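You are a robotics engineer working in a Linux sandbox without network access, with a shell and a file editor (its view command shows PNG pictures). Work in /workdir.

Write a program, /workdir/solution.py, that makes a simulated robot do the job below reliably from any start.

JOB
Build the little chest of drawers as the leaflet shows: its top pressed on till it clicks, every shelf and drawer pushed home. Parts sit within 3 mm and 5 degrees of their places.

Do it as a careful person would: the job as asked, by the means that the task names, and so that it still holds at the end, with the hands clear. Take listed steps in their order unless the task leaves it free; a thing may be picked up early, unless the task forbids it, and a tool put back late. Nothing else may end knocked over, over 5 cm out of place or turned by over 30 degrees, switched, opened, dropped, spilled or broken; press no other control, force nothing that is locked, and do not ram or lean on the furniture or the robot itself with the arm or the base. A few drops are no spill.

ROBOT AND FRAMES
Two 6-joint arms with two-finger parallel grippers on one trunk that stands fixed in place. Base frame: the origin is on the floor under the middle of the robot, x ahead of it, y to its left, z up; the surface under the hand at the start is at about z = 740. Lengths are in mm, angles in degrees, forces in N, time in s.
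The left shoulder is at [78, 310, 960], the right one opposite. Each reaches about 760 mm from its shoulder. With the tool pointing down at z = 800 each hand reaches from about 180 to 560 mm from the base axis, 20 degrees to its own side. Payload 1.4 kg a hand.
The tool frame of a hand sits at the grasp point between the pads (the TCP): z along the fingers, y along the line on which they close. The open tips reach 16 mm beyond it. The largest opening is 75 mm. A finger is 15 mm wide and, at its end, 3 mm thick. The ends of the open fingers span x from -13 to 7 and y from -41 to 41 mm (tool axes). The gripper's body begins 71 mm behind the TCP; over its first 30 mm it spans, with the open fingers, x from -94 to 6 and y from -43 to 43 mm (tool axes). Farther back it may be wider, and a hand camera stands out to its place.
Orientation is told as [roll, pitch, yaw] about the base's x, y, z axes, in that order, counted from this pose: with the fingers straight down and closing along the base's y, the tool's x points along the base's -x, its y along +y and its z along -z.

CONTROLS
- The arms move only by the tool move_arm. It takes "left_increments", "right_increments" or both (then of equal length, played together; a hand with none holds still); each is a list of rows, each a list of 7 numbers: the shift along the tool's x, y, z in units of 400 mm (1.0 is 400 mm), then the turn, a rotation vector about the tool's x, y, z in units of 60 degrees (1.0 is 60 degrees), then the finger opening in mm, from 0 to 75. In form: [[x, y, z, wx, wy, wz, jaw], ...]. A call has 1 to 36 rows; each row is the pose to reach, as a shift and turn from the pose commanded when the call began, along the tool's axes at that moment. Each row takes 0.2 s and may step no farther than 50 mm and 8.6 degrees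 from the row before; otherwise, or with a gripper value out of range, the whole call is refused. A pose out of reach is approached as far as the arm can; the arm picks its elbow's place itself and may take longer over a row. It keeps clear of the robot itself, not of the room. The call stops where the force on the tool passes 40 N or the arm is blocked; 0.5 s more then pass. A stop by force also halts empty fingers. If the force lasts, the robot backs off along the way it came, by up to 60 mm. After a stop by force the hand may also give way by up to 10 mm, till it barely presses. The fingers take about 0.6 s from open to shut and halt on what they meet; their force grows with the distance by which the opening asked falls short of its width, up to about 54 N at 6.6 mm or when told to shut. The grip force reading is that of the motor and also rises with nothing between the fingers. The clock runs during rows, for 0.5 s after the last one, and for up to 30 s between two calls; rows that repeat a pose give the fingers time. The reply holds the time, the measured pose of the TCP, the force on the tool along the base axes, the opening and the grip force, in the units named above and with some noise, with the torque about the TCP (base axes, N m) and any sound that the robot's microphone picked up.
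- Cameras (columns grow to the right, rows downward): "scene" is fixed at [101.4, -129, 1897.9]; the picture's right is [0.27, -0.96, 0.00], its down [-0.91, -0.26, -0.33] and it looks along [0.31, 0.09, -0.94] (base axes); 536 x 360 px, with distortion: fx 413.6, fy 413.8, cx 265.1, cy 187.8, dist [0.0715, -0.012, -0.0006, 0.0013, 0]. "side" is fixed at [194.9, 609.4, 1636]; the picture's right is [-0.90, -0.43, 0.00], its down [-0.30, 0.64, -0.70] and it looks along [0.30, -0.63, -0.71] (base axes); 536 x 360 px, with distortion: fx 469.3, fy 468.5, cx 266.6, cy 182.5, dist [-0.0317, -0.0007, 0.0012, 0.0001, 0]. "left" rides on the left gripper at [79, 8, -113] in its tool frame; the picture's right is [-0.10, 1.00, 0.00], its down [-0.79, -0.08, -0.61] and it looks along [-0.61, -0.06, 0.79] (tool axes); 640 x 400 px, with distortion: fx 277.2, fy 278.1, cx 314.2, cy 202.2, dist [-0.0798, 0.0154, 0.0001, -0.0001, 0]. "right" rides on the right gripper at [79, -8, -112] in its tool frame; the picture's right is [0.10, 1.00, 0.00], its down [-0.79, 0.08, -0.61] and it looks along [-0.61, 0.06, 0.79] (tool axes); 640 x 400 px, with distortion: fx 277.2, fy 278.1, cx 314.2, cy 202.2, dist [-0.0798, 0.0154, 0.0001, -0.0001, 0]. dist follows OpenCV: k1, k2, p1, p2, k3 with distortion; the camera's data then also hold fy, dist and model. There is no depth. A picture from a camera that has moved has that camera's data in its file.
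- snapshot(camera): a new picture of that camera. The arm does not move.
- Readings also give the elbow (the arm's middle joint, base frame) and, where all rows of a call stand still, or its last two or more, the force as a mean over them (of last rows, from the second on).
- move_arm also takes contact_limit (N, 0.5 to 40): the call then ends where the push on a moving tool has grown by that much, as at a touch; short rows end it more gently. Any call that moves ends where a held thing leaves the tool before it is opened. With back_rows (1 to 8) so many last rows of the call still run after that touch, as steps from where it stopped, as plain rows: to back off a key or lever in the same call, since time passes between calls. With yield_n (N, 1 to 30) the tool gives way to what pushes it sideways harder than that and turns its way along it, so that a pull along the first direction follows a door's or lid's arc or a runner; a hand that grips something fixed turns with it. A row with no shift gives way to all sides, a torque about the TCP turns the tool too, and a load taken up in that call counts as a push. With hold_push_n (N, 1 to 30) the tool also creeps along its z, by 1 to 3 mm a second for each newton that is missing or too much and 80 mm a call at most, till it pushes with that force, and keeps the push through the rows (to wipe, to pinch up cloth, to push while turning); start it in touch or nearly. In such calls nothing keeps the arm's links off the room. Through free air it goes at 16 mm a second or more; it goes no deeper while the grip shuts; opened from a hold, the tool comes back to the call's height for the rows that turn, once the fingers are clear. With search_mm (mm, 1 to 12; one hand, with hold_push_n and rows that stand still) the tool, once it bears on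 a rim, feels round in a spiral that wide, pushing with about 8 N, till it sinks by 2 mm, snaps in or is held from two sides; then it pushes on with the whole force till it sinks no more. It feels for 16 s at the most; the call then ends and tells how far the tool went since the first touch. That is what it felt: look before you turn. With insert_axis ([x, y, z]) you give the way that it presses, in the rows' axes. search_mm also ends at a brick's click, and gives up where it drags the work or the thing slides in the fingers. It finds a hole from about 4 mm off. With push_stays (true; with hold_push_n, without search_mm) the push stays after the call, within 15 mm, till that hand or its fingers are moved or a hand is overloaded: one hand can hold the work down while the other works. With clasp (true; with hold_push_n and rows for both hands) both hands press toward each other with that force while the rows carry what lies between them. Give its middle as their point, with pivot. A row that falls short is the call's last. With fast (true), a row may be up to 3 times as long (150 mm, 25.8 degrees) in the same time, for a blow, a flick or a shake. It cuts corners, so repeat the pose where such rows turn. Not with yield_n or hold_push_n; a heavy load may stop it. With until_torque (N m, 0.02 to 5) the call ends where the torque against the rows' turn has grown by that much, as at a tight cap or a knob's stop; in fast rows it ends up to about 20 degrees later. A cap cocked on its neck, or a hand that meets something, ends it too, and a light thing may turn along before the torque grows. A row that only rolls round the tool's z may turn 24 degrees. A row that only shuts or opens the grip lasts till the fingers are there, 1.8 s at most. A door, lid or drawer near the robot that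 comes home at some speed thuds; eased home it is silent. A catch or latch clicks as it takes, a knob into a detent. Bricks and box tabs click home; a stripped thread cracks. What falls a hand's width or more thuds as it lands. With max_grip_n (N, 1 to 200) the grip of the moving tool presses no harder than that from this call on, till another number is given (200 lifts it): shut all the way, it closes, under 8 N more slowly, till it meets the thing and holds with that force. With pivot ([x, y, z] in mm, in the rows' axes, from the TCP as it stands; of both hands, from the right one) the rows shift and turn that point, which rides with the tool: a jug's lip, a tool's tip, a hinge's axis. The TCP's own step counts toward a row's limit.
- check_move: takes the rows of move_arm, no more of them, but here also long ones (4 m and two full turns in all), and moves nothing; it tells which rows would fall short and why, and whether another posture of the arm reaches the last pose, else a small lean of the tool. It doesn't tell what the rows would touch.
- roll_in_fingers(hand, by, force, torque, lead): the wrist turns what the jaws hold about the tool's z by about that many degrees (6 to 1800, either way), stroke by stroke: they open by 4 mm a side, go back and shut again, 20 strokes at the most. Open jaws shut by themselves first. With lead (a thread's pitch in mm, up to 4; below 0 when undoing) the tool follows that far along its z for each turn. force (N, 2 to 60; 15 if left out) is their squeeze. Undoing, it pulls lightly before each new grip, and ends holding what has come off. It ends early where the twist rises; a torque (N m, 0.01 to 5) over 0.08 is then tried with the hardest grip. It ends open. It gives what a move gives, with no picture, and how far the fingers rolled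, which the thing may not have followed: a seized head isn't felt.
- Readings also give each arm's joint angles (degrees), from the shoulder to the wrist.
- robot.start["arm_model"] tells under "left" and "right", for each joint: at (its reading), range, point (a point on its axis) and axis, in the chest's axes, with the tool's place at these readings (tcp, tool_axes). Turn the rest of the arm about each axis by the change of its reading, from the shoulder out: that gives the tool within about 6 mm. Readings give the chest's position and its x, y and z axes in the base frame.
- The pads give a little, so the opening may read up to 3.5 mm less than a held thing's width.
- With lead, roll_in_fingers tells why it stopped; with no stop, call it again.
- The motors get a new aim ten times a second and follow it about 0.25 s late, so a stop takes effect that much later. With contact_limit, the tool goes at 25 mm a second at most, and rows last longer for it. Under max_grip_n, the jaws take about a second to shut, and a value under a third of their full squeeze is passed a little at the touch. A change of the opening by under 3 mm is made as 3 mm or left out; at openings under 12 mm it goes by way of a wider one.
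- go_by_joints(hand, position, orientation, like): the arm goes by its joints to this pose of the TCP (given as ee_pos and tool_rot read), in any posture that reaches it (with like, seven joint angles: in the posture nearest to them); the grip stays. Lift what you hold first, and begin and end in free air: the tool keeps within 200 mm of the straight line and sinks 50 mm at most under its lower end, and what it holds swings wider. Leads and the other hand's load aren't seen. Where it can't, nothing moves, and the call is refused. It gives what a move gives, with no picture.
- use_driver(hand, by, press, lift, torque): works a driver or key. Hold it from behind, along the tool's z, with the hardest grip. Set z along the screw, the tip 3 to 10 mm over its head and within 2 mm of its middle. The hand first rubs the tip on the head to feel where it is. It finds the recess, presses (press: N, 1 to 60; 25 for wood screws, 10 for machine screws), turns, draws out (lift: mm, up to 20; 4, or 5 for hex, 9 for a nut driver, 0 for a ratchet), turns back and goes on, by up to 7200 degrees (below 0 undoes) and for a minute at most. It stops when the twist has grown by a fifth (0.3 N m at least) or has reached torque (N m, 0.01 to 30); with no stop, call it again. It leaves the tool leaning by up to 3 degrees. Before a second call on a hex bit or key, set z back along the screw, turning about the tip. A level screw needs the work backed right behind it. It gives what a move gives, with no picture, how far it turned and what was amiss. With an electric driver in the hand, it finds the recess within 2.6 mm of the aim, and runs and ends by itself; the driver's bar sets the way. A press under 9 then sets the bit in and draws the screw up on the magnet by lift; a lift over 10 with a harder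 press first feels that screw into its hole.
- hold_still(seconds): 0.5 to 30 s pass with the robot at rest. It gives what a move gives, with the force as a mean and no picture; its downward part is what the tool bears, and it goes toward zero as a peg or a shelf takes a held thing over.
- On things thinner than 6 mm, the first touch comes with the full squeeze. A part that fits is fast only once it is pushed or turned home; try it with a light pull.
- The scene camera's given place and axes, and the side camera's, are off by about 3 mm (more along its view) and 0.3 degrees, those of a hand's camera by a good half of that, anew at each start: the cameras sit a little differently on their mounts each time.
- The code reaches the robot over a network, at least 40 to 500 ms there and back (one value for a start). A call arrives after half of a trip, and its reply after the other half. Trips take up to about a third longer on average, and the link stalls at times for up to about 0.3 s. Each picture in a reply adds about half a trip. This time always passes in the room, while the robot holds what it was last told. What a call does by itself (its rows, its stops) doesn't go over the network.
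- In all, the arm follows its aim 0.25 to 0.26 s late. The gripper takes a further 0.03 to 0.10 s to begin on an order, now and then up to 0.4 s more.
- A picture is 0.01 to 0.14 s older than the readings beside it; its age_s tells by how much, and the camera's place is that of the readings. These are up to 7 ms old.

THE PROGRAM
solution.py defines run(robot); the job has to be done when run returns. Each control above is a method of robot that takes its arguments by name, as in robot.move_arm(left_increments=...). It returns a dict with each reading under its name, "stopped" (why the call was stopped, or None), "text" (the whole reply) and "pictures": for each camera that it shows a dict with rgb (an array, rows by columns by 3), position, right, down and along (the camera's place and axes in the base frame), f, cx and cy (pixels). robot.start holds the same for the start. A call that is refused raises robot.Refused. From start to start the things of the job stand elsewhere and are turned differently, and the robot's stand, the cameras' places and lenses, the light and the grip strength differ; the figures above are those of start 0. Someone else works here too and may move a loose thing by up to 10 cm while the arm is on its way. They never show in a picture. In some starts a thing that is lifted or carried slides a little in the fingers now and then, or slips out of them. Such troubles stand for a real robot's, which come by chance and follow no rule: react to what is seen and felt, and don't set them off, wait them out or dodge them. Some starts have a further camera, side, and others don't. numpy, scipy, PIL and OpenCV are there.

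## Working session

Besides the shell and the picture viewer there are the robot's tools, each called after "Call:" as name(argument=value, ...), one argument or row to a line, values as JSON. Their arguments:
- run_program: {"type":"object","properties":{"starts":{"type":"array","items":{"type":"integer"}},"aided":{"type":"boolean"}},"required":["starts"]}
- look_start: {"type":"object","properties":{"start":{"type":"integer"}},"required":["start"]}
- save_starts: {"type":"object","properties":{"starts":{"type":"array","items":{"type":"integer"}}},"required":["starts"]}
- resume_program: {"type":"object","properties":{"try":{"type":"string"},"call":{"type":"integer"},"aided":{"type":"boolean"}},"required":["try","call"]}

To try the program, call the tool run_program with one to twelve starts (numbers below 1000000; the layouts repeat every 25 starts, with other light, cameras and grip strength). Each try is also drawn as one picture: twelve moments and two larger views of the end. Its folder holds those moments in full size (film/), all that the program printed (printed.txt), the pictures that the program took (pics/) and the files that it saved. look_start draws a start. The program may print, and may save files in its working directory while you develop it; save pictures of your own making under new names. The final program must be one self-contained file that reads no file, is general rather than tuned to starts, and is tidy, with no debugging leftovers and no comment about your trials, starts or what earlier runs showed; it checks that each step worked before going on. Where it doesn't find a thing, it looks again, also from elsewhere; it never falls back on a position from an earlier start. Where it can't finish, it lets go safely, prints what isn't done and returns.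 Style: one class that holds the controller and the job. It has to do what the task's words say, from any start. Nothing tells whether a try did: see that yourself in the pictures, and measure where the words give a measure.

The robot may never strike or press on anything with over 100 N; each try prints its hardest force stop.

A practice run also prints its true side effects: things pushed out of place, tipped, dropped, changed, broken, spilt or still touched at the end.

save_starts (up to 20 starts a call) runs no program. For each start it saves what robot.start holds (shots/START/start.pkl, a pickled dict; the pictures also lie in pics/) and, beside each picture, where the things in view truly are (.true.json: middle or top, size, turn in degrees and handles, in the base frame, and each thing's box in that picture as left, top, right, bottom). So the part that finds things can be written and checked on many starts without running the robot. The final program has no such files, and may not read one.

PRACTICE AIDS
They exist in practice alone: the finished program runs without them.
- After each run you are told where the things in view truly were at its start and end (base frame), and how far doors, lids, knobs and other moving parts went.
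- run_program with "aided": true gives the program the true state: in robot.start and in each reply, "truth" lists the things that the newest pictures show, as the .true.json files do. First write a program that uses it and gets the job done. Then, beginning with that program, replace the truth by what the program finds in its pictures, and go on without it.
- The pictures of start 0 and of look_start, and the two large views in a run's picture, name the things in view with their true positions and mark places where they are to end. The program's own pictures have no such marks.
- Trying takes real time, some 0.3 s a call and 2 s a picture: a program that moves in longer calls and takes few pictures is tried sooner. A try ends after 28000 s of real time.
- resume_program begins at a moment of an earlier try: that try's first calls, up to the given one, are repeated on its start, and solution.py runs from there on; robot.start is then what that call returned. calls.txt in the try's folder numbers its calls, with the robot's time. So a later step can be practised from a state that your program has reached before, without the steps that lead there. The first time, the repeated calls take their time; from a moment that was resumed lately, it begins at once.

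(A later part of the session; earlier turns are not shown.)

```bash
cd /workdir && cat s/f_hands.py
```

```text
    # ------------------------------------------------------------ finding

    def merit(self, arm, tools, points, room, ignore=(), give=0):
        """Up to 15: how easily the arm reaches each pose while these points of the tool keep their room."""
        tools = np.array(tools)
        merits = np.minimum(self.reach_margin(arm, tools), 15)
        reached = merits > 0
        merits[reached] = np.minimum(merits[reached], 15 * self.clearance(points, tools[reached], ignore, give) / room)
        return merits

    def choose(self, merits):
        """The first option that serves well enough; after a mishap the best one, and after more any good one."""
        chance = self.random.uniform(.5 if self.mishaps > 1 else 1, 1, len(merits))
        return np.argmax(np.minimum(merits, 15 if self.mishaps else 8) * chance)

    def watch(self, arm, frame, yaws, leans=(42, 32, 22), distances=(290, 350)):
        """Looks at a frame's origin from the first of these sides that suits, if any does, and gives the view."""
        tools = np.array([frame @ tool_at(0, 0, 0, yaw, lean) @ at(*-(EYE + distance * GAZE))
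                          for yaw, lean, distance in product(yaws, leans, distances)])
        gaps = self.arm_gap(arm, self.solve(arm, tools)[0])
        merits = np.minimum(self.merit(arm, tools, hand_points(75), 30), gaps / 3)
        if merits.max() > 3 and not arm.load:
            self.travel(arm, tools[np.minimum(merits, 8).argmax()], 75)
            return self.look(arm)
        return None

    def look_down_on(self, arm, thing):
        self.park(self.other(arm))
        self.watch(arm, at(*apply(self.place(thing), middle(thing.kind))), np.multiply((-20, 10, -50, 40), arm.side),
                   (20, 5, 35), (210, 260, 310))

    def scan(self):
        """Looks for the lost things with the fixed camera."""
        for arm in self.arms:
            self.park(arm)
        view = self.snapshot("scene")
        self.fit(view, self.tracked())
        self.search_all(view)
        return view

    def hunt(self, thing):
        """Looks from several sides around the place where a thing was last known, and finds it in any pose."""
        last, fallen = thing.local, thing.fallen
        centre = apply(last, middle(thing.kind))[:2] + self.random.normal(0, 15 * self.mishaps, 2)
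        views, looker = [self.with_clues(self.scan(), thing)], None
        for arm in self.arms:
            self.park(self.other(arm))
            for yaws in ((30, 15, 45), (-75, -90, -60), (-20, -35, -5)):
                view = self.watch(arm, at(*centre, BOARD_TOP + 20), np.multiply(yaws, arm.side), (15, 0, 30),
                                  (250, 300))
                if view and view.trusted and not thing.known and not self.search(view, thing):
                    views, looker = views + [self.with_clues(view, thing)], arm
            if len(views) > 3 or thing.known:
                break
        if not looker or thing.known:
            return
        thing.fallen, thing.tumbled, thing.knob, thing.rim = False, True, 0, 0
        self.put(thing, None, self.fallen_pose(thing, views, centre), 2, 2)
        self.look_down_on(looker, thing)
        if thing.support < .4:
            thing.known, thing.fallen, thing.local = False, fallen, last

    def locate(self, thing):
        """Looks for a lost thing with the fixed camera, around its last place, and then all over the board."""
        if not (thing.known or thing.fallen):
            self.scan()
        if not thing.known and seen_before(thing) and len(self.family(thing)) == 1:
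            self.hunt(thing)
        for arm in (self.right, self.left):
            for spot in TOURS[arm.hand]:
                goal = self.board.local @ tool_at(*spot)
                needless = thing.known or thing.fallen or arm.load
                if not needless and self.merit(arm, [goal], hand_points(75), 40)[0] > 8:
                    self.park(self.other(arm))
                    self.travel(arm, goal)
                    self.search_all(self.look(arm))
        if not thing.known:
            raise RuntimeError(f"the {thing.kind} is not to be found")

    def face(self, thing, yaw):
        """Of the ways to regard a symmetric thing, takes one that is right side up and near a heading."""
        self.locate(thing)
        centre = at(*middle(thing.kind))
        ways = thing.local @ centre @ FLIPS[:4 if thing.kind in ("shelf", "back") else 2] @ inv(centre)
        best = np.argmax(2 * ways[:, 2, 2] + ways[:, :3, 0] @ at(yaw=yaw)[:3, 0])
        if best and not thing.parent:
            self.put(thing, None, ways[best], 1, 1)

    # ------------------------------------------------------------ taking and leaving

    def grip_merits(self, arm, thing, choices, frame, targets=()):
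        """How well each grip serves for taking a thing at a pose and for bringing it to its targets."""
        tools, merits = np.array([grip.tool for grip in choices]), np.full(len(choices), 15.)
        skipped = self.family(self.board)[1:] if thing.parent is self.board else [thing]
        but_top = [other for other in self.things if other is not self.top or other is thing or not other.parent]
        for opening, way in product({grip.opening for grip in choices}, (0, 45)):
            these = np.array([grip.opening == opening for grip in choices]) & (merits > 0)
            if these.any():
                poses, points = backed_off(thing.kind, frame @ tools[these], way), hand_points(opening)
                merits[these] = np.min([merits[these], self.merit(arm, poses, points, 6, skipped, 5),
                                        3 + self.clearance(points, poses, but_top, 40) / 3], 0)
        for target in targets:
            merits = np.minimum(merits, self.reach_margin(arm, target @ tools))
        return np.minimum(merits, 15 * np.array([grip.worth for grip in choices]))

    def confirm(self, arm, thing):
        """Looks whether a thing is still where it was."""
        before = self.place(thing)
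        self.look(arm)
        if not thing.known or max(apart(before, self.place(thing))) > 15:
            thing.fallen = not thing.known and self.mishaps > 0
            raise RuntimeError(f"the {thing.kind} is not where it was")

    @staticmethod
    def check_grip(thing, before, leeway=(10, 7)):
        if holder(thing) and (np.array(apart(before, thing.local)) > leeway).any():
            raise RuntimeError(f"the {thing.kind} has slid in the fingers")

    def square(self, arm):
        """The pads centre what hangs freely between them and turn it square; in their plane it stays as it is."""
        error = inv(arm.grip) @ inv(self.place(arm.load)) @ self.tool(arm)
        squared = twisted(np.r_[error[:3, 3], rotvec(error[:3, :3])] * (1, 0, 1, 0, 1, 0))
        self.put(arm.load, arm, inv(arm.grip @ squared), .6, .4)
        self.let_move(arm.load, 1.1, 1.2)

    def grasp(self, arm, thing, grip):
        """Closes the fingers on a thing."""
        self.park(self.other(arm))
        self.travel(arm, backed_off(thing.kind, self.place(thing) @ grip.tool, 60), grip.opening)
        self.confirm(arm, thing)
        self.work_with(arm, np.zeros(3))
        self.settle(arm, backed_off(thing.kind, self.place(thing) @ grip.tool, 32), 2.5, 1)
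        self.confirm(arm, thing)
        self.settle(arm, self.place(thing) @ grip.tool, 1.8, 2)
        self.set_jaw(arm, 0, 6)
        if abs(arm.gap + 1 - grip.width) > 3.5 or arm.gap < 1.2:
            self.set_jaw(arm, grip.opening)
            self.let_move(thing, 3, 3)
            raise RuntimeError(f"the fingers missed the {thing.kind}")
        arm.load, arm.grip, arm.opening, arm.width = thing, grip.tool, grip.opening, arm.gap
        self.square(arm)

    def carry(self, arm, *frames, **manner):
        """Moves the held thing in straight lines through these poses."""
        self.move(arm, *[frame @ inv(arm.load.local) for frame in frames], **manner)

    def lift(self, arm, thing, grip):
        """Takes a thing up. A panel goes so high that it clears the rack even if it slides in the fingers."""
        self.grasp(arm, thing, grip)
        rises = [35] if thing.kind in FACE_HEIGHT else [45, 100, 80, 60]
        reached = self.reach_margin(arm, [at(z=rise) @ self.tool(arm) for rise in rises]) > 0
        rise = max(np.array(rises)[reached], default=rises[0])
        self.carry(arm, at(z=rise) @ self.place(thing), step=35 if thing.kind in FACE_HEIGHT else 15)

    def release(self, arm, parent=None, opening=None):
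        thing = arm.load
        arm.load, arm.lead = None, np.zeros(6)
        self.put(thing, parent, inv(self.place(parent)) @ self.place(thing), 1.5, 1.5)
        self.follow(arm, [arm.joints] * 2, (0, 0))
        self.set_jaw(arm, opening or arm.opening)

    def set_down(self, arm, frame):
        thing, grip = arm.load, inv(arm.load.local)
        above = at(z=6 if thing.kind in FACE_HEIGHT else 26) @ frame
        self.travel(arm, at(z=19) @ above @ grip)
        if thing.known:
            self.confirm(arm, thing)
            self.work_with(arm, np.zeros(3))
            self.settle(arm, above @ inv(thing.local), 2.5, 2)
        self.carry(arm, at(z=-3) @ frame, step=5)
        self.release(arm, opening=None if thing.known else 75)
        self.move(arm, backed_off(thing.kind, self.tool(arm), 50), step=20)
        self.look(arm)

    def free_stages(self, thing):
        """The free places for gripping a thing anew, and their worth: most where the hand that fits it gets at it."""
        hand, choices = FITTING_GRIPS[thing.kind]
        stages = self.board.local @ np.array(STAGES[thing.kind])
        beneath = [self.board, *self.shelves] if thing is self.top else [self.board]
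        stages = stages[self.clearance(SKINS[thing.kind], stages, [thing, *beneath]) > 8]
        merits = [self.grip_merits(self.arms[HANDS.index(hand)], thing, choices, stage).max() for stage in stages]
        return stages, np.where(np.array(merits) > 6, 1, .3)

    def resting_places(self, arm):
        """The stages, and spare places for the held thing as it hangs, with their merits."""
        thing = arm.load
        stages, worths = self.free_stages(thing)
        rest = RESTS[np.argmax(RESTS[:, 2, :3] @ self.place(thing)[2, :3])]
        rest = at(z=-apply(rest, thing.shape.corners)[:, 2].min()) @ rest
        racked = [other for other in self.things if other.parent is self.board and thing.kind in RACK_SLOTS]
        spare = self.board.local @ np.array(SPARE_PLACES) @ rest
        spare = spare[self.clearance(SKINS[thing.kind], at(z=4) @ spare, give=5) > 8]
        frames = np.concatenate([stages, spare])
        tools = frames @ inv(thing.local)
        merits = np.minimum(*[self.merit(arm, at(z=rise) @ tools, hand_points(arm.opening), 6, racked, 5)
                              for rise in (3, 25)])
        return frames, np.minimum(merits, 10) * np.r_[worths, np.full(len(spare), .1)]

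    def lay_aside(self, arm, least=0):
        """Sets the held thing down on the best place in reach, and tells whether there was one of that merit."""
        frames, merits = self.resting_places(arm)
        if merits.max(initial=0) > least:
            self.park(self.other(arm))
            self.set_down(arm, frames[self.choose(np.where(merits > least, merits / 1.25, 0))])
        elif not least:
            raise RuntimeError(f"there is no room to lay the {arm.load.kind} down")
        return not arm.load

    def pick_up(self, thing):
        """Lifts a thing with either hand, by a grip with which it can be staged or passed on if there is one."""
        hand, fitting = FITTING_GRIPS[thing.kind]
        stages, worths = self.free_stages(thing)
        options = []
        for choices in (MOVING_GRIPS.get(thing.kind), all_grips(thing.kind)):
            for arm in self.arms * bool(choices):
                merits = np.minimum(self.grip_merits(arm, thing, choices, self.place(thing)), 10)
                for number in np.argsort(-merits, kind="stable")[:min((merits > 0).sum(), 60)]:
                    grip, future = choices[number], [2]
                    if thing.kind not in FACE_HEIGHT:
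                        future += [10 * (arm.hand != hand and hands_apart(grip.tool, grip.opening, fitting[0]) > 2)]
                    elif len(stages):
                        future += list(np.minimum(self.reach_margin(arm, at(z=15) @ stages @ grip.tool), 10) * worths)
                    options.append((min(merits[number], max(future)) + .05 * merits[number], arm, grip))
            if max([option[0] for option in options], default=0) > 3 and self.mishaps < 3:
                break
        if not options:
            for arm in self.arms:
                self.look_down_on(arm, thing)
            raise RuntimeError(f"no hand can get at the {thing.kind}")
        _, arm, grip = options[self.choose(np.array([option[0] for option in options]) * .75)]
        self.lift(arm, thing, grip)

    def hand_over(self, giver):
        """Passes the held thing to the other hand, by a grip that is as near as may be to the one for fitting it."""
        thing, taker, held = giver.load, self.other(giver), inv(giver.load.local)
        hand, fitting = FITTING_GRIPS[thing.kind]
        choices = [grip for grip in fitting * (taker.hand == hand) if hands_apart(held, giver.opening, grip) > 2]
        if not choices:
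            spare = [grip for grip in all_grips(thing.kind) if hands_apart(held, giver.opening, grip) > 4]
            panel_in_hand = thing.kind not in FACE_HEIGHT
            worths = [grip.worth + (hands_apart(grip.tool, grip.opening, fitting[0]) > 3) * panel_in_hand
                      + .3 * self.random.random() for grip in spare]
            choices = [spare[number] for number in np.argsort(worths)[::-1][:8]]
        frames = jostled(np.array([at(330, 0, 890)] * 1500), 25, 150, self.random) @ at(*-middle(thing.kind))
        frames[0] = at(330, 0, 870)
        giving = self.merit(giver, frames @ held, self.moving_points(giver), 40)
        frames, giving = frames[giving > 3], giving[giving > 3]
        if not (choices and len(frames)):
            raise RuntimeError(f"the {thing.kind} cannot be passed on")
        theirs, merits = self.arm_balls(giver, self.solve(giver, frames @ held)[0])[:, None, :6], []
        for grip in choices:
            ours = self.arm_balls(taker, self.solve(taker, frames @ grip.tool)[0])[:, :6, None]
            taking = [self.merit(taker, frames @ grip.tool @ at(z=-way), PALM_SKIN[::4], 40) for way in (0, 60)]
            merits.append(np.min([giving, *taking, (np.linalg.norm(ours - theirs, axis=-1).min((1, 2)) - 90) / 3,
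                                  self.reach_margin(giver, frames @ held @ at(z=-70)) + 3], 0))
        number, best = np.divmod(self.choose(np.ravel(merits)), len(frames))
        if merits[number][best] < 1:
            raise RuntimeError(f"the {thing.kind} cannot be passed on")
        self.park(taker)
        self.travel(giver, frames[best] @ held)
        grip = thing.local
        self.watch(taker, at(*apply(self.place(thing), middle(thing.kind)), heading(self.tool(giver))),
                   (90, -90, 70, -70, 110, -110, 50, -50, 130, -130), (50, 35, 15))
        self.check_grip(thing, grip)
        self.grasp(taker, thing, choices[number])
        giver.load = None
        self.set_jaw(giver, min(giver.opening + 10, 75))
        self.move(giver, self.tool(giver) @ at(z=-70))
        self.look(giver)

    def free_hands(self, thing):
        """Lays down whatever else the hands hold, and the thing too if it is not known how it hangs."""
        for arm in self.arms:
            if arm.load and not (arm.load is thing and thing.known):
                self.lay_aside(arm)

    def serves(self, arm, choices, targets):
        """Whether the hand holds its load by about one of these grips, and has the reach and room for its targets."""
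        tool = inv(arm.load.local)
        distance, angle = min((apart(tool, grip.tool) for grip in choices), key=sum)
        tools = np.array(targets) @ tool
        roomy = self.clearance(hand_points(arm.opening), tools).min() > 4 or (distance < 8 and angle < 8)
        return distance < 70 and angle < 32 and roomy and self.reach_margin(arm, tools).min() > 0

    def obtain(self, thing, targets):
        """Gets a part into the hand that fits it, by a grip that serves for that, and gives that arm."""
        hand, choices = FITTING_GRIPS[thing.kind]
        arm, stale = self.arms[HANDS.index(hand)], self.mishaps in (2, 4)
        self.free_hands(thing)
        for _ in range(9):
            if arm.load and not stale and self.serves(arm, choices, targets):
                return arm
            stale = False
            if holder(thing):
                if not (thing.kind in FACE_HEIGHT and self.lay_aside(holder(thing), 2)):
                    self.hand_over(holder(thing))
                continue
            self.locate(thing)
            if thing.kind in FACING:
                self.face(thing, FACING[thing.kind])
            merits = self.grip_merits(arm, thing, choices, self.place(thing), targets)
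            if merits.max() > 3:
                self.lift(arm, thing, choices[self.choose(merits)])
            else:
                self.pick_up(thing)
        raise RuntimeError(f"the {thing.kind} cannot be gripped for fitting")

    # ------------------------------------------------------------ fitting

    def chest(self):
        if not self.plinth.known:
            raise RuntimeError("the chest is not where it was")
        return self.plinth.local

    def offset(self, thing, seat, point=(0, 0, 0)):
        """How far a point of a thing is from its place, along the axes of its seat in the chest."""
        return apply(inv(self.chest() @ seat) @ self.place(thing), point) - point

    def look_both(self, arm, thing):
        """Looks with both hands, and gives the share of a thing's edges that fit."""
        marks, grip = [], thing.local
        for looker in (arm, self.other(arm)):
            self.look(looker)
            marks.append((thing.shown, thing.shown * thing.support))
        self.check_grip(thing, grip, (25, 20))
        shown, fitting = np.sum(marks, 0)
        return (fitting + 3) / (shown + 6)

    def feed(self, arm, seat, stops, sway=(0, 0, 0, 0), force=(0, 0, 0), grip=None):
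        """Leads a thing, trembling and swaying, through stops: a pose in its seat's frame and the rows to it.

        The grip is the tool's pose as seen from the thing; it is needed for one that is only pushed.
        """
        last, frames = stops[0][0], []
        for stop, rows in stops:
            frames += [between(last, stop, k / rows) for k in range(1, rows + 1)]
            last = stop
        waves = np.sin(np.outer(np.arange(len(frames)), 2 * np.pi / np.array([5, 7, 5, 12]))) * sway
        frames = [at(*wave) @ frame for wave, frame in zip(waves, frames)] + frames[-1:] * 3
        grip = inv(arm.load.local) if grip is None else grip
        path = self.joint_path(arm, self.chest() @ seat @ np.array(frames) @ grip)
        self.follow(arm, path, np.r_[np.full(len(waves), 2.1), 1.4, .9, 0],
                    np.outer(np.r_[np.linspace(0, 1, len(waves)), 1, .5, 0], force))
        self.let_move(self.plinth, .7, .4)
        if arm.load and not arm.load.guided:
            self.let_move(arm.load, .7, 1)

    def align(self, arm, seat, tip, within):
        """Brings the tip of the held thing to its place at a seat, going by the cameras."""
        for attempt in range(5):
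            self.settle(arm, self.chest() @ seat @ inv(arm.load.local), np.min(within), 2 if attempt else 1)
            self.look_both(arm, arm.load)
            if np.linalg.norm(self.offset(arm.load, seat, tip) / within) < 1:
                break

    def try_entry(self, arm, seat, plan, scatter):
        """Lines the held thing up, feeds it in and tells whether it went."""
        aim = seat @ at(*np.cross(plan.way, self.random.normal(0, scatter, 3)) + 1.5 * scatter * plan.way)
        self.align(arm, aim @ plan.stops[0][0], plan.tips[0], plan.within)
        self.feed(arm, aim, plan.stops, plan.sway)
        self.look_both(arm, arm.load)
        return (np.abs(self.offset(arm.load, seat @ plan.goal, plan.tips)) < plan.fits).all()

    def feed_on(self, arm, seat, plan):
        """Feeds the held thing deeper, as far as the hand has room, and tells whether it followed."""
        stops = np.array([at(*plan.way * way) @ plan.goal for way in np.arange(0, -plan.way @ plan.goal[:3, 3], 3)])
        room = self.clearance(hand_points(arm.opening), self.chest() @ seat @ stops @ inv(arm.load.local))
        count = max((np.minimum.accumulate(room) > 5).sum(), 1)
        arm.load.guided = True
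        self.feed(arm, seat, [(plan.goal, 1), (stops[count - 1], count)], plan.wiggle)
        self.look_both(arm, arm.load)
        return self.offset(arm.load, seat @ stops[count - 1], plan.tips[0]) @ plan.way > -10

    def withdraw(self, arm, seat, plan):
        """Draws the held thing straight out of its seat."""
        depth, clear = self.offset(arm.load, seat) @ plan.way, plan.stops[0][0][:3, 3] @ plan.way - 3
        rows = int(abs(depth - clear) / 5) + 4
        arm.load.guided = False
        self.feed(arm, seat, [(at(*plan.way * depth), 1), (at(*plan.way * clear), rows)])
        self.square(arm)

    def insert(self, arm, seat, plan, watched, yaws):
        """Brings the held thing into its seat while the other hand watches a point of the chest."""
        thing = arm.load
        self.park(self.other(arm))
        grip = thing.local
        self.travel(arm, self.chest() @ seat @ at(*plan.standoff) @ plan.stops[0][0] @ inv(grip))
        self.look(arm)
        self.watch(self.other(arm), self.chest() @ at(*watched), yaws)
        self.check_grip(thing, grip)
        self.work_with(arm, apply(thing.local, plan.tips[0]), self.chest()[:3, :3] @ plan.way)
        for attempt in range(6):
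            entered = self.try_entry(arm, seat, plan, min(.3 * attempt, 1))
            if entered and (not plan.wiggle or self.feed_on(arm, seat, plan)):
                return
            self.withdraw(arm, seat, plan)
        raise RuntimeError(f"the {thing.kind} does not go in")

    def verify(self, arm, thing, seat, tolerance):
        """Looks whether a part that was let go has come to sit in its place."""
        results = []
        for local in (seat, thing.local):
            self.put(thing, self.plinth, local, (1.2, 1.2, 2), 1)
            results.append((self.look_both(arm, thing), self.belief()))
            if results[-1][0] > .55:
                break
        support, belief = max(results, key=lambda result: result[0])
        self.restore(belief)
        if support < .3:
            self.put(thing, None, self.place(thing), 3, 3)
            self.look_both(arm, thing)
        if support < .3 or (np.abs(self.offset(thing, seat, thing.shape.corners)) > tolerance).any():
            raise RuntimeError(f"the {thing.kind} does not sit in its place")
        self.put(thing, self.plinth, seat, .4, .3)

    def press(self, arm, force):
        """Builds up a force where the hand stands, and eases it off again. The arm's guard may end this early."""
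        shares = np.r_[np.linspace(0, 1, int(np.linalg.norm(force) / 3) + 3), 1, 1]
        try:
            self.follow(arm, [arm.joints] * len(shares), np.ones(len(shares)), np.outer(shares, force))
            self.follow(arm, [arm.joints] * len(shares), np.zeros(len(shares)), np.outer(shares[::-1], force))
        except RuntimeError:
            if not arm.load:
                raise

    def touched_depth(self, arm, thing, seat):
        """Where a shelf or drawer is if the fingertips touch its front, counted from its seat."""
        edge = apply(inv(self.chest() @ seat) @ self.tool(arm), FINGER_EDGE)
        return edge[(edge[:, 2] > 0) & (edge[:, 2] < thing.shape.high[2]), 0].max(initial=-200) + thing.shape.high[0]

    def push_home(self, thing, seat):
        """Pushes with the fingertips in short, rising strokes: pressed down, the part would jam and shove the chest."""
        arm, tool, depth = self.left, pusher(thing.kind, seat), self.offset(thing, seat)[0]
        self.travel(arm, self.chest() @ seat @ at(depth - 28) @ tool, 32)
        self.work_with(arm, np.zeros(3), self.chest()[:3, 0])
        self.look(arm)
        self.settle(arm, self.chest() @ seat @ at(depth - 9, 0, -1) @ tool, 2, 2)
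        rise = 0
        for _ in range(14):
            before, aim = depth, depth + 20 if depth < -16 else 6
            self.feed(arm, seat, [(inv(self.chest() @ seat) @ self.tool(arm) @ inv(tool), 1), (at(depth - 6, 0, -1), 5),
                                  (at(aim, 0, 1.5 + rise - depth / 16), 9)], grip=tool)
            self.put(thing, self.plinth, seat @ at(max(depth, self.touched_depth(arm, thing, seat))), (1.5, .6, .6), .5)
            self.let_move(self.plinth, 1, .5)
            self.look(self.right)
            depth = max(depth, self.touched_depth(arm, thing, seat))
            if aim == 6 and depth > (.5 if depth > before + 1 else -2):
                break
            rise = min(rise + 3, 6) if depth < before + 6 and aim < 6 else 0
        self.put(thing, self.plinth, seat @ at(min(depth, 1)), (1, .4, .4), .3)
        self.move(arm, self.chest() @ seat @ at(min(depth, 0) - 45) @ tool, step=20)
        self.let_move(self.plinth, 1.5, .7)
        if self.look_both(arm, thing) < .25 or depth < -2:
            raise RuntimeError(f"the {thing.kind} is not home")
```

```bash
cd /workdir && cat s/a_geometry.py
```

```text
"""Builds the little chest of drawers with two arms, guided by the cameras on the hands.

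One Kalman filter holds the pose of every part and the errors of both arms. Each picture updates
it by fitting the edges of the parts' models. Lengths are in mm. A part's frame has x toward the
back of the chest, y to the left and z up. A twist is (shift, rotation vector).
"""
from functools import cache
from itertools import product
from types import SimpleNamespace

import cv2
import numpy as np
from scipy.ndimage import gaussian_filter1d
from scipy.sparse.csgraph import dijkstra
from scipy.spatial import ConvexHull
from scipy.spatial.transform import Rotation

DEG = np.pi / 180
HANDS = ("left", "right")


# ---------------------------------------------------------------- poses

def pose(turn=np.eye(3), place=(0, 0, 0)):
    result = np.eye(4)
    result[:3, :3], result[:3, 3] = turn, place
    return result


def at(x=0, y=0, z=0, yaw=0, pitch=0, roll=0):
    return pose(Rotation.from_euler("xyz", [roll, pitch, yaw], degrees=True).as_matrix(), (x, y, z))


def tool_at(x, y, z, yaw=0, lean=0, roll=0):
    """Tool pose with the fingers down, then leaning forward by lean."""
    return at(x, y, z, yaw, -lean, roll) @ np.diag([-1., 1, -1, 1])


def about(point, x=0, y=0, z=0, **angles):
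    """A turn about a point, and a shift."""
    return at(*np.add(point, (x, y, z)), **angles) @ at(*np.negative(point))


def inv(frame):
    return pose(frame[:3, :3].T, -frame[:3, :3].T @ frame[:3, 3])


def apply(frame, points):
    return np.asarray(points, float) @ frame[:3, :3].T + frame[:3, 3]


def twisted(twist):
    return pose(cv2.Rodrigues(np.asarray(twist[3:], float))[0], twist[:3])


def rotvec(turn):
    return Rotation.from_matrix(turn).as_rotvec()


def skew(v):
    return np.array([[0, -v[2], v[1]], [v[2], 0, -v[0]], [-v[1], v[0], 0]])


def adjoint(frame):
    turn = frame[:3, :3]
    return np.block([[turn, skew(frame[:3, 3]) @ turn], [np.zeros((3, 3)), turn]])


def unit(v):
    return v / np.maximum(np.linalg.norm(v, axis=-1, keepdims=True), 1e-9)


def heading(frame):
    return np.arctan2(frame[1, 0], frame[0, 0]) / DEG


def apart(a, b):
    """Distance in mm and angle in degrees between two poses."""
    return np.linalg.norm(a[:3, 3] - b[:3, 3]), np.linalg.norm(rotvec(a[:3, :3].T @ b[:3, :3])) / DEG


def between(a, b, share):
    turn = rotvec(a[:3, :3].T @ b[:3, :3])
    return pose(a[:3, :3] @ cv2.Rodrigues(turn * share)[0], a[:3, 3] + share * (b[:3, 3] - a[:3, 3]))


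def eased(count):
    """Shares of a way, for rows that start and end gently."""
    shares = np.arange(1, count + 1) / count
    return shares - np.sin(2 * np.pi * shares) / (8 * np.pi)


def jostled(frames, shift, turn, random):
    """Each pose shifted and turned at random, by about so many mm and degrees along the base's axes."""
    result, size = frames.copy(), random.uniform(.3, 1.3, (len(frames), 1))
    turns = Rotation.from_rotvec(size * random.normal(0, turn, (len(frames), 3)), degrees=True)
    result[:, :3, :3] = turns.as_matrix() @ frames[:, :3, :3]
    result[:, :3, 3] += size * random.normal(0, shift, (len(frames), 3))
    return result


def root(covariance):
    values, vectors = np.linalg.eigh(covariance)
    return vectors * np.sqrt(np.maximum(values, 0))


# ---------------------------------------------------------------- shapes

def box(x0, x1, y0, y1, z0, z1):
    return np.array(list(product((x0, x1), (y0, y1), (z0, z1))), float)


def make_shape(pieces, plain=()):
    """A union of convex pieces. The plain pieces hide things but give no edges to fit."""
    planes, lines = [], []
    for number, corners in enumerate([*pieces, *plain]):
        faces = np.unique(ConvexHull(corners).equations.round(6), axis=0)
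        planes.append(faces)
        touch = np.abs(corners @ faces[:, :3].T + faces[:, 3]) < 1e-3
        if number < len(pieces):
            lines += [(corners[i], corners[j]) for i in range(len(corners)) for j in range(i)
                      if (touch[i] & touch[j]).sum() >= 2]
    most = max(map(len, planes))
    corners = np.vstack([*pieces, *plain])
    shape = SimpleNamespace(low=corners.min(0), high=corners.max(0), corners=corners,
                            planes=np.array([np.vstack([f] + [f[:1]] * (most - len(f))) for f in planes]))
    shape.edges = outer_edges(shape, lines)
    return shape


def outside(shape, points):
    """How far points lie outside a shape (a lower bound); below zero inside it."""
    normals = shape.planes[..., :3].reshape(-1, 3)
    depth = (points @ normals.T).reshape(points.shape[:-1] + shape.planes.shape[:2]) + shape.planes[..., 3]
    return depth.max(-1).min(-1)


def outer_edges(shape, lines):
    """Of the pieces' edges, the stretches that are creases of the whole shape."""
    angles = (np.arange(24) + .37) * np.pi / 12
    found = {}
    for a, b in lines:
        along = unit(b - a)
        along = along * np.sign(along[np.argmax(np.abs(along))])
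        foot = a - (a @ along) * along
        across = unit(np.cross(along, np.eye(3)[np.argmin(np.abs(along))]))
        ring = .2 * (np.outer(np.cos(angles), across) + np.outer(np.sin(angles), np.cross(along, across)))
        cuts = np.unique(np.clip(shape.corners @ along, *sorted((a @ along, b @ along))).round(3))
        filled = (outside(shape, foot + ((cuts[1:] + cuts[:-1]) / 2)[:, None, None] * along + ring) < 0).sum(1)
        spans = found.setdefault(tuple(np.r_[along, foot].round(2)), (along, foot, []))[2]
        spans += [(s, e) for s, e, count in zip(cuts, cuts[1:], filled) if count % 12]
    edges = []
    for along, foot, spans in found.values():
        joined = []
        for start, end in sorted(spans):
            if joined and start < joined[-1][1] + .01:
                joined[-1][1] = max(end, joined[-1][1])
            else:
                joined.append([start, end])
        edges += [(foot + s * along, foot + e * along) for s, e in joined if e - s > 2.4]
    return np.array(edges).reshape(-1, 2, 3)


def first_hit(shape, origin, rays, grow):
    """Where each ray origin + t * ray enters the shape; infinite where it misses."""
    result = np.full(len(rays), np.inf)
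    with np.errstate(divide="ignore", invalid="ignore"):
        t0, t1 = (shape.low - grow - origin) / rays, (shape.high + grow - origin) / rays
        near = np.flatnonzero(np.minimum(t0, t1).max(1) < np.maximum(t0, t1).min(1))
        if len(near):
            normals = shape.planes[..., :3]
            slope = (rays[near] @ normals.reshape(-1, 3).T).reshape(len(near), *normals.shape[:2])
            t = -(normals @ origin + shape.planes[..., 3] - grow) / slope
            enter, leave = np.where(slope < 0, t, -np.inf).max(2), np.where(slope >= 0, t, np.inf).min(2)
            result[near] = np.where((enter < leave) & (leave > 0), enter, np.inf).min(1)
    return result


# ---------------------------------------------------------------- the kit

PITCH = 66.          # from the divider's middle to a side's
PLINTH_HEIGHT = 24.
PANEL_HEIGHT = 130.6  # between the shoulders
GROOVES = (39.2, 84.7)
GROOVE_WIDTH, GROOVE_DEPTH = 7.2, 3.8
BACK_GROOVE = (58., 65.2)
BOARD_TOP = 749.
RACK_HEIGHT, RAIL_HEIGHT = 22., 9.
TABLE_EDGE, LANE = -212., -105.  # across the board; the lane keeps clear of both that edge and the chest


def mortised(half_x, z0, z1):
    ys = [-84, *[y + side * 6.4 for y in (-PITCH, 0, PITCH) for side in (-1, 1)], 84]
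    webs = [box(-32.5, 32.5, y0, y1, z0, z1) for y0, y1 in zip(ys[::2], ys[1::2])]
    return [box(-half_x, -32.5, -84, 84, z0, z1), box(32.5, half_x, -84, 84, z0, z1), *webs]


def panel(left, right):
    """An upright, its origin at the lower shoulder; left and right tell which faces have grooves."""
    thick = (-5.75, 5.75)  # as the rounded edges look
    thin = (thick[0] + GROOVE_DEPTH * right, thick[1] - GROOVE_DEPTH * left)
    zs = [0, *[z + w for z in GROOVES for w in (0, GROOVE_WIDTH)], PANEL_HEIGHT]
    pieces = [box(-57.8, BACK_GROOVE[0], *(thin if i % 2 else thick), zs[i], zs[i + 1]) for i in range(5)]
    if left != right:
        pieces += [box(*BACK_GROOVE, *thin, 0, PANEL_HEIGHT), box(BACK_GROOVE[1], 69.8, *thick, 0, PANEL_HEIGHT)]
    top = PANEL_HEIGHT + 12.8
    return pieces + [np.vstack([box(-32, 32, *thick, -17, 0), box(-30, 30, -4, 4, -20, -20)[::2]]),
                     np.vstack([box(-32, 32, *thick, PANEL_HEIGHT, top - 6.5), box(-29, 29, -3, 3, top, top)[::2]])]


def peg(x0, x1, radius, z):
    return np.array([(x, radius * np.cos(a), z + radius * np.sin(a))
                     for x in (x0, x1) for a in np.arange(8) * np.pi / 4])


SHAPES = {
    "board": make_shape([box(-170, 170, -440, 440, -9, 0), box(12.3, 160, 271.5, 436.5, 0, RACK_HEIGHT),
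                         *[box(x - 5, x + 5, 105, 436.5, 0, RAIL_HEIGHT) for x in (-125, -55)]]),
    "plinth": make_shape([*mortised(74, 3, PLINTH_HEIGHT), box(-74, 74, -84, 84, 0, 3)]),
    "top": make_shape([*mortised(70, 0, 12), box(-7.8, 7.8, -47, 47, 31.5, 43.4),
                       *[box(-7, 7, y - 5, y + 5, 12, 31.5) for y in (-36, 36)]]),
    "left side": make_shape(panel(False, True)),
    "divider": make_shape(panel(True, True)),
    "right side": make_shape(panel(True, False)),
    "back": make_shape([box(-3, 3, -63.1, 63.1, .3, 129.6)]),
    "shelf": make_shape([box(-58, 58, -30, 30, 0, 6)]),
    "drawer": make_shape([box(-57.3, 57.3, -26, 26, 0, 4),
                          box(-57.3, 57.3, -26, -22.5, 4, 38), box(-57.3, 57.3, 22.5, 26, 4, 38),
                          box(-57.3, -50.3, -22.5, 22.5, 4, 38), box(53.2, 57.3, -22.5, 22.5, 4, 38)],
                         [peg(-65, -57, 4, 19), peg(-73, -65, 8, 19)]),
}
DRAWER_BOX = make_shape([], [box(-57, 57, -26, 26, 0, 38)])
KNOB = np.array([(x, 8 * np.cos(a), 19 + 8 * np.sin(a)) for x in (-72.5, -65.5) for a in np.arange(12) * np.pi / 6])
RIM_AND_WITHIN = np.array([list(product(np.linspace(-45, 48, 9), (-y, y), [38])) for y in (24.25, 18)])
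# Beside the board the hands keep out of the leaflet behind it and the boxes to its right.
SURROUNDINGS = make_shape([], [np.vstack([box(205, 600, -300, 380, -9, -9), box(340, 600, -300, 380, 380, 380)]),
                               box(-300, 400, -900, -580, -9, 70)])
RACK_SLOTS = {"right side": at(85, 290, RACK_HEIGHT), "divider": at(85, 334, RACK_HEIGHT),
              "left side": at(85, 378, RACK_HEIGHT), "back": at(85, 417, 6, 90)}
WEIGHTS = {"plinth": 3.5, "top": 1.9, "left side": 1.4, "right side": 1.4, "divider": 1.25, "back": .65, "shelf": .25,
           "drawer": .45}
HANDLE_SPOTS = {"plinth": box(-4, 4, -33, 33, PLINTH_HEIGHT, PLINTH_HEIGHT), "top": box(-3, 3, -33, 33, 43.4, 43.4)}
UPRIGHTS = ("right side", "divider", "left side")
FACING = {"top": -70, "shelf": -20, "back": 90}  # the headings at which these symmetric parts are best regarded
FACE_HEIGHT = {"board": 0, "plinth": PLINTH_HEIGHT, "top": 12, "shelf": 6, "drawer": 38}

# Places over the board (x, y, z, yaw, lean, roll) from which each hand looks at it.
TOURS = {
    "left": [(-150, 280, 250, -5, 10, 0), (-130, 390, 200, -45, 30, 0), (-80, 270, 250, -80, 15, 12),
             (-130, 240, 140, -40, 45, 15), (-160, 170, 160, 30, 20, -12), (-30, 170, 230, -20, 35, -10),
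             (-120, 150, 150, -65, 25, -10)],
    "right": [(-140, -100, 250, 10, 10, 0), (-130, -300, 190, 45, 25, 0), (-40, -280, 200, -45, 5, 10),
              (-30, -220, 170, 0, 12, -10), (-140, 0, 160, -45, 12, 0), (-110, 60, 170, 15, 35, 12),
              (-20, -30, 230, 70, 30, -12)],
}


def grips(opening, width, tools, worth=1):
    """Tool poses in a part's frame, the better ones first, with the jaws' opening and the width that they shut on."""
    return [SimpleNamespace(tool=tool, opening=opening, width=width, worth=worth) for tool in tools]


TOP_GRIPS = grips(40, 16, [tool_at(0, 0, 39, yaw, lean) for lean in (15, 25, 35, 45, 0) for yaw in (90, -90)])
PLINTH_GRIPS = grips(60, 53, [tool_at(0, y, PLINTH_HEIGHT + 3, yaw, lean)
                              for lean in (10, 0, 20) for y in (-33, 33) for yaw in (0, 180)])
UPRIGHT_GRIPS = grips(32, 12, [tool_at(-46, 0, 70, 0, lean) for lean in (50, 45, 55)])
BACK_GRIPS = grips(40, 6, [tool_at(0, -35, 122, 90, lean) for lean in (64, 60, 68)])
# The hand that fits a part, and its grips for that.
FITTING_GRIPS = {"top": ("right", TOP_GRIPS), "back": ("right", BACK_GRIPS),
                 **dict.fromkeys(UPRIGHTS, ("left", UPRIGHT_GRIPS)),
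                 "shelf": ("left", grips(74, 60, [tool_at(-55, 0, 13, 0, lean) for lean in (32, 26, 20)])),
                 "drawer": ("left", grips(72, 52, [tool_at(-47, 0, 28, 0, lean) for lean in (42, 35, 28)]))}
MOVING_GRIPS = {
    "top": TOP_GRIPS,
    "back": grips(30, 6, [tool_at(0, 52, 65, -90, lean) for lean in (55, 50, 60)]),
    "shelf": grips(74, 60, [tool_at(x, 0, 14, yaw, lean) for lean in (5, 20) for x in (-10, 0) for yaw in (0, 180)]),
    "drawer": [*grips(72, 52, [at(yaw=yaw) @ tool_at(x, 0, 31, 0, lean)
                               for x in (0, -30, 30) for lean in (10, 25, 40, -5) for yaw in (0, 180)]),
               *grips(28, 3.5, [tool_at(x, y, 35, yaw, lean)
                                for x in (0, -25, 25) for y in (-24.2, 24.2) for lean in (10, 25) for yaw in (0, 180)]),
               *grips(30, 4, [tool_at(55.2, 0, 36, yaw, lean) for lean in (10, 25, 40) for yaw in (90, -90)])],
}
# Where else a part may be pinched: the axis and width, the jaws' opening, how far the tips reach past, and the points.
PINCHES = {
    "top": [("z", 12, 36, 14, [*product((-58, 58), (-40, 0, 40), [6]), *product((-45, 45), (-72, 72), [6])])],
    "back": [("x", 6, 30, 12, [*product([0], (-52, 52), (12, 65, 118)), (0, 0, 12), (0, 0, 118)])],
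    **dict.fromkeys(UPRIGHTS, [("x", 64, 75, 6, [(0, 0, -11), (0, 0, 141)]),
                               ("y", 12, 36, 12, [*product((-44, 44), [0], (16, 65, 114)), (0, 0, 0), (0, 0, 126)])]),
    "shelf": [*[("y", 60, opening, 3.5, [*product((-45, -20, 0, 20, 45), [0], [3])]) for opening in (74, 66)],
              ("z", 6, 30, 12, [(-46, 0, 3), (46, 0, 3), (0, -18, 3), (0, 18, 3)])],
    "drawer": [("y", 52, 72, 10, [*product((-40, 0, 40), [0], (12, 26))]),
               ("z", 38, 60, 14, [*product((-35, 0, 35), (-24, 24), [19])]),
               ("y", 3.5, 28, 8, [*product((-30, 30), (-24.2, 24.2), [30])]),
               ("x", 4, 30, 8, [*product([55.2], (-6, 6), [30])])],
}
# Places on the board where a part may be laid to be gripped anew.
STAGES = {**{kind: [slot] for kind, slot in RACK_SLOTS.items()},
          "top": [at(-90, v, RAIL_HEIGHT + 6, -90) for v in (271, 228, 185, 160)],
          "shelf": [at(36, v, RACK_HEIGHT) for v in (312, 356, 398)],
          "drawer": [at(u, v, RAIL_HEIGHT, yaw)
                     for u, yaw in ((-90, -35), (-80, -45), (-90, 35), (-90, 145), (-90, 215))
                     for v in range(165, 380, 40)]}
SPARE_PLACES = [at(u, v, 0, yaw) for v in range(260, -380, -60) for u in (-80, 0, 80) for yaw in range(-180, 180, 45)]


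def entry(way, standoff, tips, goal, within, fits, sway, stops, wiggle=None):
    """How a part goes into its seat, all in the seat's frame.

    The stops are poses with the rows to each. The part is looked over at a standoff from the first stop,
    and then its first tip is lined up at that stop to within so many mm.
    The part has entered once all tips lie where the goal puts them, but for the mm of fits. A part with a
    wiggle is then fed on as far as the hand has room. Sway and wiggle hold x, y, z and yaw.
    """
    return SimpleNamespace(way=np.array(way, float), standoff=standoff, tips=tips, goal=goal, within=within, fits=fits,
                           sway=sway, stops=stops, wiggle=wiggle)


def back_stop(x, y, z, roll):
    return about((0, 63.5, 0), x, y, z, roll=roll)


def upright_stop(x, z, pitch):
    return about((30, 0, -20), x, 0, z, pitch=pitch)


def shelf_stop(x, y, yaw):
    return about((58, 30, 3), x, y, yaw=yaw)


def drawer_entry(before, at_edge, after, pitch):
    """The heights lay the drawer against the plinth, the shelf under it or the top."""
    stops = [(-137, -4, before, 1, 1), (-122, -4, before, 1, 5), (-119, -4, at_edge, 1, 4), (-108.5, -4, at_edge, 1, 7),
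             (-107, 3, after, 1, 9), (-104, 2.5, after, .4, 7), (-98, 0, 0, 0, 4)]
    return entry((1, 0, 0), (-22, 0, 15), [(57, 0, 0)], at(-98), (3, 1.5, 1.5), (8, 5, 6), (0, 1, 1, 0),
                 [(about((57, 26, 0), x, y, z, yaw=-8 * tilt, pitch=pitch * tilt), rows)
                  for x, y, z, tilt, rows in stops], (0, 0, 0, 0))


# The arms are too soft to hit a slot blindly. So one corner leads, is laid against a wall, and the rest follows.
UPRIGHT_ENTRY = entry((0, 0, -1), (0, 0, 70), [(30, 0, -20), (-30, 0, -20)], at(z=6), (4, 1.3, 2.5), (2.5, 2.5, 11.8),
                      (0, 1.8, 0, .8),
                      [(upright_stop(-12, 24, 5), 1), (upright_stop(-12, 20, 5), 3), (upright_stop(-12, 14.5, 5), 9),
                       (upright_stop(0, 13, 4), 8), (upright_stop(0, 11, 0), 6), (at(-3, 0, 6), 5)])
TOP_ENTRY = entry((0, 0, -1), (0, 0, 22), [(0, 0, 0)], at(), (1.5, 1.5, 3), (2.5, 2.5, 7), (1.5, 1.5, 0, 0),
                  [(at(z=18), 1), (at(z=13), 3), (at(0, -2, 6), 14), (at(0, -3, -3), 5)])
BACK_ENTRY = entry((0, 0, -1), (0, 0, 22), [(0, 63, 0), (0, -63, 0)], at(-1, 0, 105), (1.2, 2, 3), (5, 4, 12),
                   (2.5, 0, 0, 0),
                   [(back_stop(2.5, -9, 135, -10), 1), (back_stop(2.5, -9, 115, -10), 8),
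                    (back_stop(-1.5, -9, 115, -10), 4), (back_stop(-1, -1.5, 115, -10), 12),
                    (back_stop(-1, 2, 113, -5), 8), (at(-.5, 1.5, 111), 6), (at(-.5, -1.5, 109), 10),
                    (at(-1, 0, 105), 6)], (2, 0, 0, 1.2))
SHELF_ENTRY = entry((1, 0, 0), (-22, 0, 10), [(58, 0, 3)], at(-99), (3, 1.5, 1.5), (8, 2.5, 2.5), (0, 0, 2.5, 0),
                    [(shelf_stop(-122, -8, -10), 1), (shelf_stop(-109, -8, -10), 5), (shelf_stop(-108.5, 3, -10), 14),
                     (shelf_stop(-106, 3, -5), 6), (at(-103, 1.5), 8), (at(-99), 3)], (0, 0, 0, 0))
DRAWER_ENTRIES = {"blue": drawer_entry(4, -2, -2, 2), "yellow": drawer_entry(4, 4, -2.5, -8),
                  "red": drawer_entry(-3, 3.5, 2, -4)}
DRAWER_FLOORS = {"blue": 0, "yellow": GROOVES[0] + 6, "red": GROOVES[1] + 6}
BACK_SEAT, TOP_SEAT = at(np.mean(BACK_GROOVE), 0, PLINTH_HEIGHT), at(z=PLINTH_HEIGHT + PANEL_HEIGHT)
WORK_POSES = {  # in the chest's frame
    "left": [*[tool_at(-46, y, z, 0, 50) for y in (-66, 66) for z in (94, 134)],
             *[tool_at(x, y, z, 0, lean) for x in (-72, -170) for y in (-33, 33) for z, lean in ((48, 62), (122, 72))],
             *[tool_at(x, y, z, 0, 35) for x in (-105, -190) for y in (-33, 33) for z in (52, 144)]],
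    "right": [BACK_SEAT @ at(z=22) @ BACK_ENTRY.stops[0][0] @ BACK_GRIPS[0].tool, tool_at(0, 0, 217, 90, 45)],
}


def pusher(kind, seat):
    """The tool's pose, seen from a shelf or drawer, with the fingertips on its front and the hand clear of the top."""
    high = seat[2, 3] > 100
    height = 3 if kind == "shelf" else 9 if high else 25
    return tool_at(-SHAPES[kind].high[0], 0, height, 0, 72 if high else 62) @ at(8, 0, -16)


# The hand in its tool frame; a finger's y counts from its pad.
EYE, GAZE = np.array([79, 0, -113]), np.array([-.31, 0, .95])  # the camera and its freest line of sight
FINGER = make_shape([], [np.array([[8, 0, 15], [-8, 0, 16], [-52, 0, -46], [-92, 0, -68], [12, 0, -75], [8, 3.5, 15],
                                   [-8, 3.5, 16], [7, 14.5, -29], [7, 24, -52], [7, 25, -70], [-60, 25, -70.]])])
FINGER_EDGE = np.vstack([np.linspace((8, 0, 15), (-8, 0, 16), 20), np.linspace((-8, 0, 16), (-20, 0, -1), 20)])
PALM_BOXES = [(-98, 12, -49, 49, -125, -63), (-82, -6, -38, 38, -215, -125), (-10, 96, -23, 23, -133, -97),
              (-94, -70, -44, 44, -63, -53)]
PALM = make_shape([], [box(*sides) for sides in PALM_BOXES])
HAND_BODY = make_shape([], [box(-94, 10, -46, 46, -125, -66), box(-80, -8, -36, 36, -215, -125)])
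LINK = make_shape([], [box(-45, 45, -45, 45, -45, 45)])
STAND = make_shape([], [box(-100, 160, -490, 490, 760, 848)])  # the beam that carries the arms


def finger_frames(gap):
    return [at(y=gap / 2), at(y=-gap / 2) @ np.diag([1., -1, 1, 1])]


def skin(shape, spacing):
    """Points spread over the edges and faces of a shape's pieces."""
    a, b = np.triu_indices(len(shape.corners), 1)
    share = np.linspace(0, 1, 25)[:, None, None]
    points = (shape.corners[a] * share + shape.corners[b] * (1 - share)).reshape(-1, 3)
    points = np.vstack([shape.corners, points[np.abs(outside(shape, points)) < .01]])
    _, first = np.unique((points / spacing).round(), axis=0, return_index=True)
    return np.unique(np.vstack([shape.corners, points[first]]), axis=0)


def lattice(sides, spacing):
    axes = [np.linspace(a, b, int((b - a) / spacing) + 2) for a, b in zip(sides[::2], sides[1::2])]
    return np.array(list(product(*axes)))


FINGER_SKIN, PALM_SKIN = skin(FINGER, 9), np.vstack([lattice(sides, 14) for sides in PALM_BOXES])
PALM_SKIN = PALM_SKIN[outside(PALM, PALM_SKIN) > -.01]
HAND_RIM = np.vstack([*[apply(frame, skin(FINGER, 30)) for frame in finger_frames(75)],
                      *[lattice(sides, 60) for sides in PALM_BOXES[:2]]])
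SKINS = {kind: skin(shape, 25) for kind, shape in SHAPES.items()}
RESTS = np.array([at(), at(roll=180), at(roll=90), at(roll=-90), at(pitch=90), at(pitch=-90)])  # each face down in turn
FLIPS = np.array([at(), at(yaw=180), at(roll=180), at(pitch=180)])


def middle(kind):
    return (SHAPES[kind].edges.min((0, 1)) + SHAPES[kind].edges.max((0, 1))) / 2


def holder(thing):
    return thing.parent if hasattr(thing.parent, "hand") else None


def seen_before(thing):
    return bool(thing.local[2, 3] > 100)


def backed_off(kind, tools, way):
    """Gripping poses, drawn back: upward where the fingers reach down beside a lying part, else along the fingers."""
    reaching_down = (np.abs(tools[..., 2, 1]) < .3) & (tools[..., 2, 2] < -.6) & (tools[..., 2, 3] < 840)
    upward = reaching_down & (kind in FACE_HEIGHT)
    return np.where(upward[..., None, None], at(z=way) @ tools, tools @ at(z=-way))


def hand_points(gap):
    return np.vstack([apply(frame, FINGER_SKIN) for frame in finger_frames(gap)] + [PALM_SKIN])


def hands_apart(tool, opening, grip):
    """The room between a hand that holds a part and another one that comes for it with a grip."""
    points = np.vstack([apply(inv(tool) @ grip.tool @ at(z=-way), hand_points(grip.opening)) for way in (0, 30)])
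    fingers = [outside(FINGER, apply(inv(frame), points)).min() for frame in finger_frames(opening)]
    return min(outside(PALM, points).min(), *fingers)


@cache
def all_grips(kind):
    """The usual grips for moving a part, and pinches from all sides from which the hand has room."""
    found = list(MOVING_GRIPS.get(kind, []))
    for axis, width, opening, past, points in PINCHES[kind]:
        turned = {"x": at(yaw=90), "y": at(), "z": at(roll=90)}[axis]
        swept = np.vstack([hand_points(opening) - (0, 0, way) for way in (0, 15)])
        tools = [at(*point) @ turned @ tool_at(0, 0, 0, yaw, lean) @ at(z=past - 16)
                 for point in points for yaw in (0, 180) for lean in range(-180, 180, 15)]
        roomy = [tool for tool in tools if outside(SHAPES[kind], apply(tool, swept)).min() > 1.5]
        found += grips(opening, width, roomy, .4)
    return found
```

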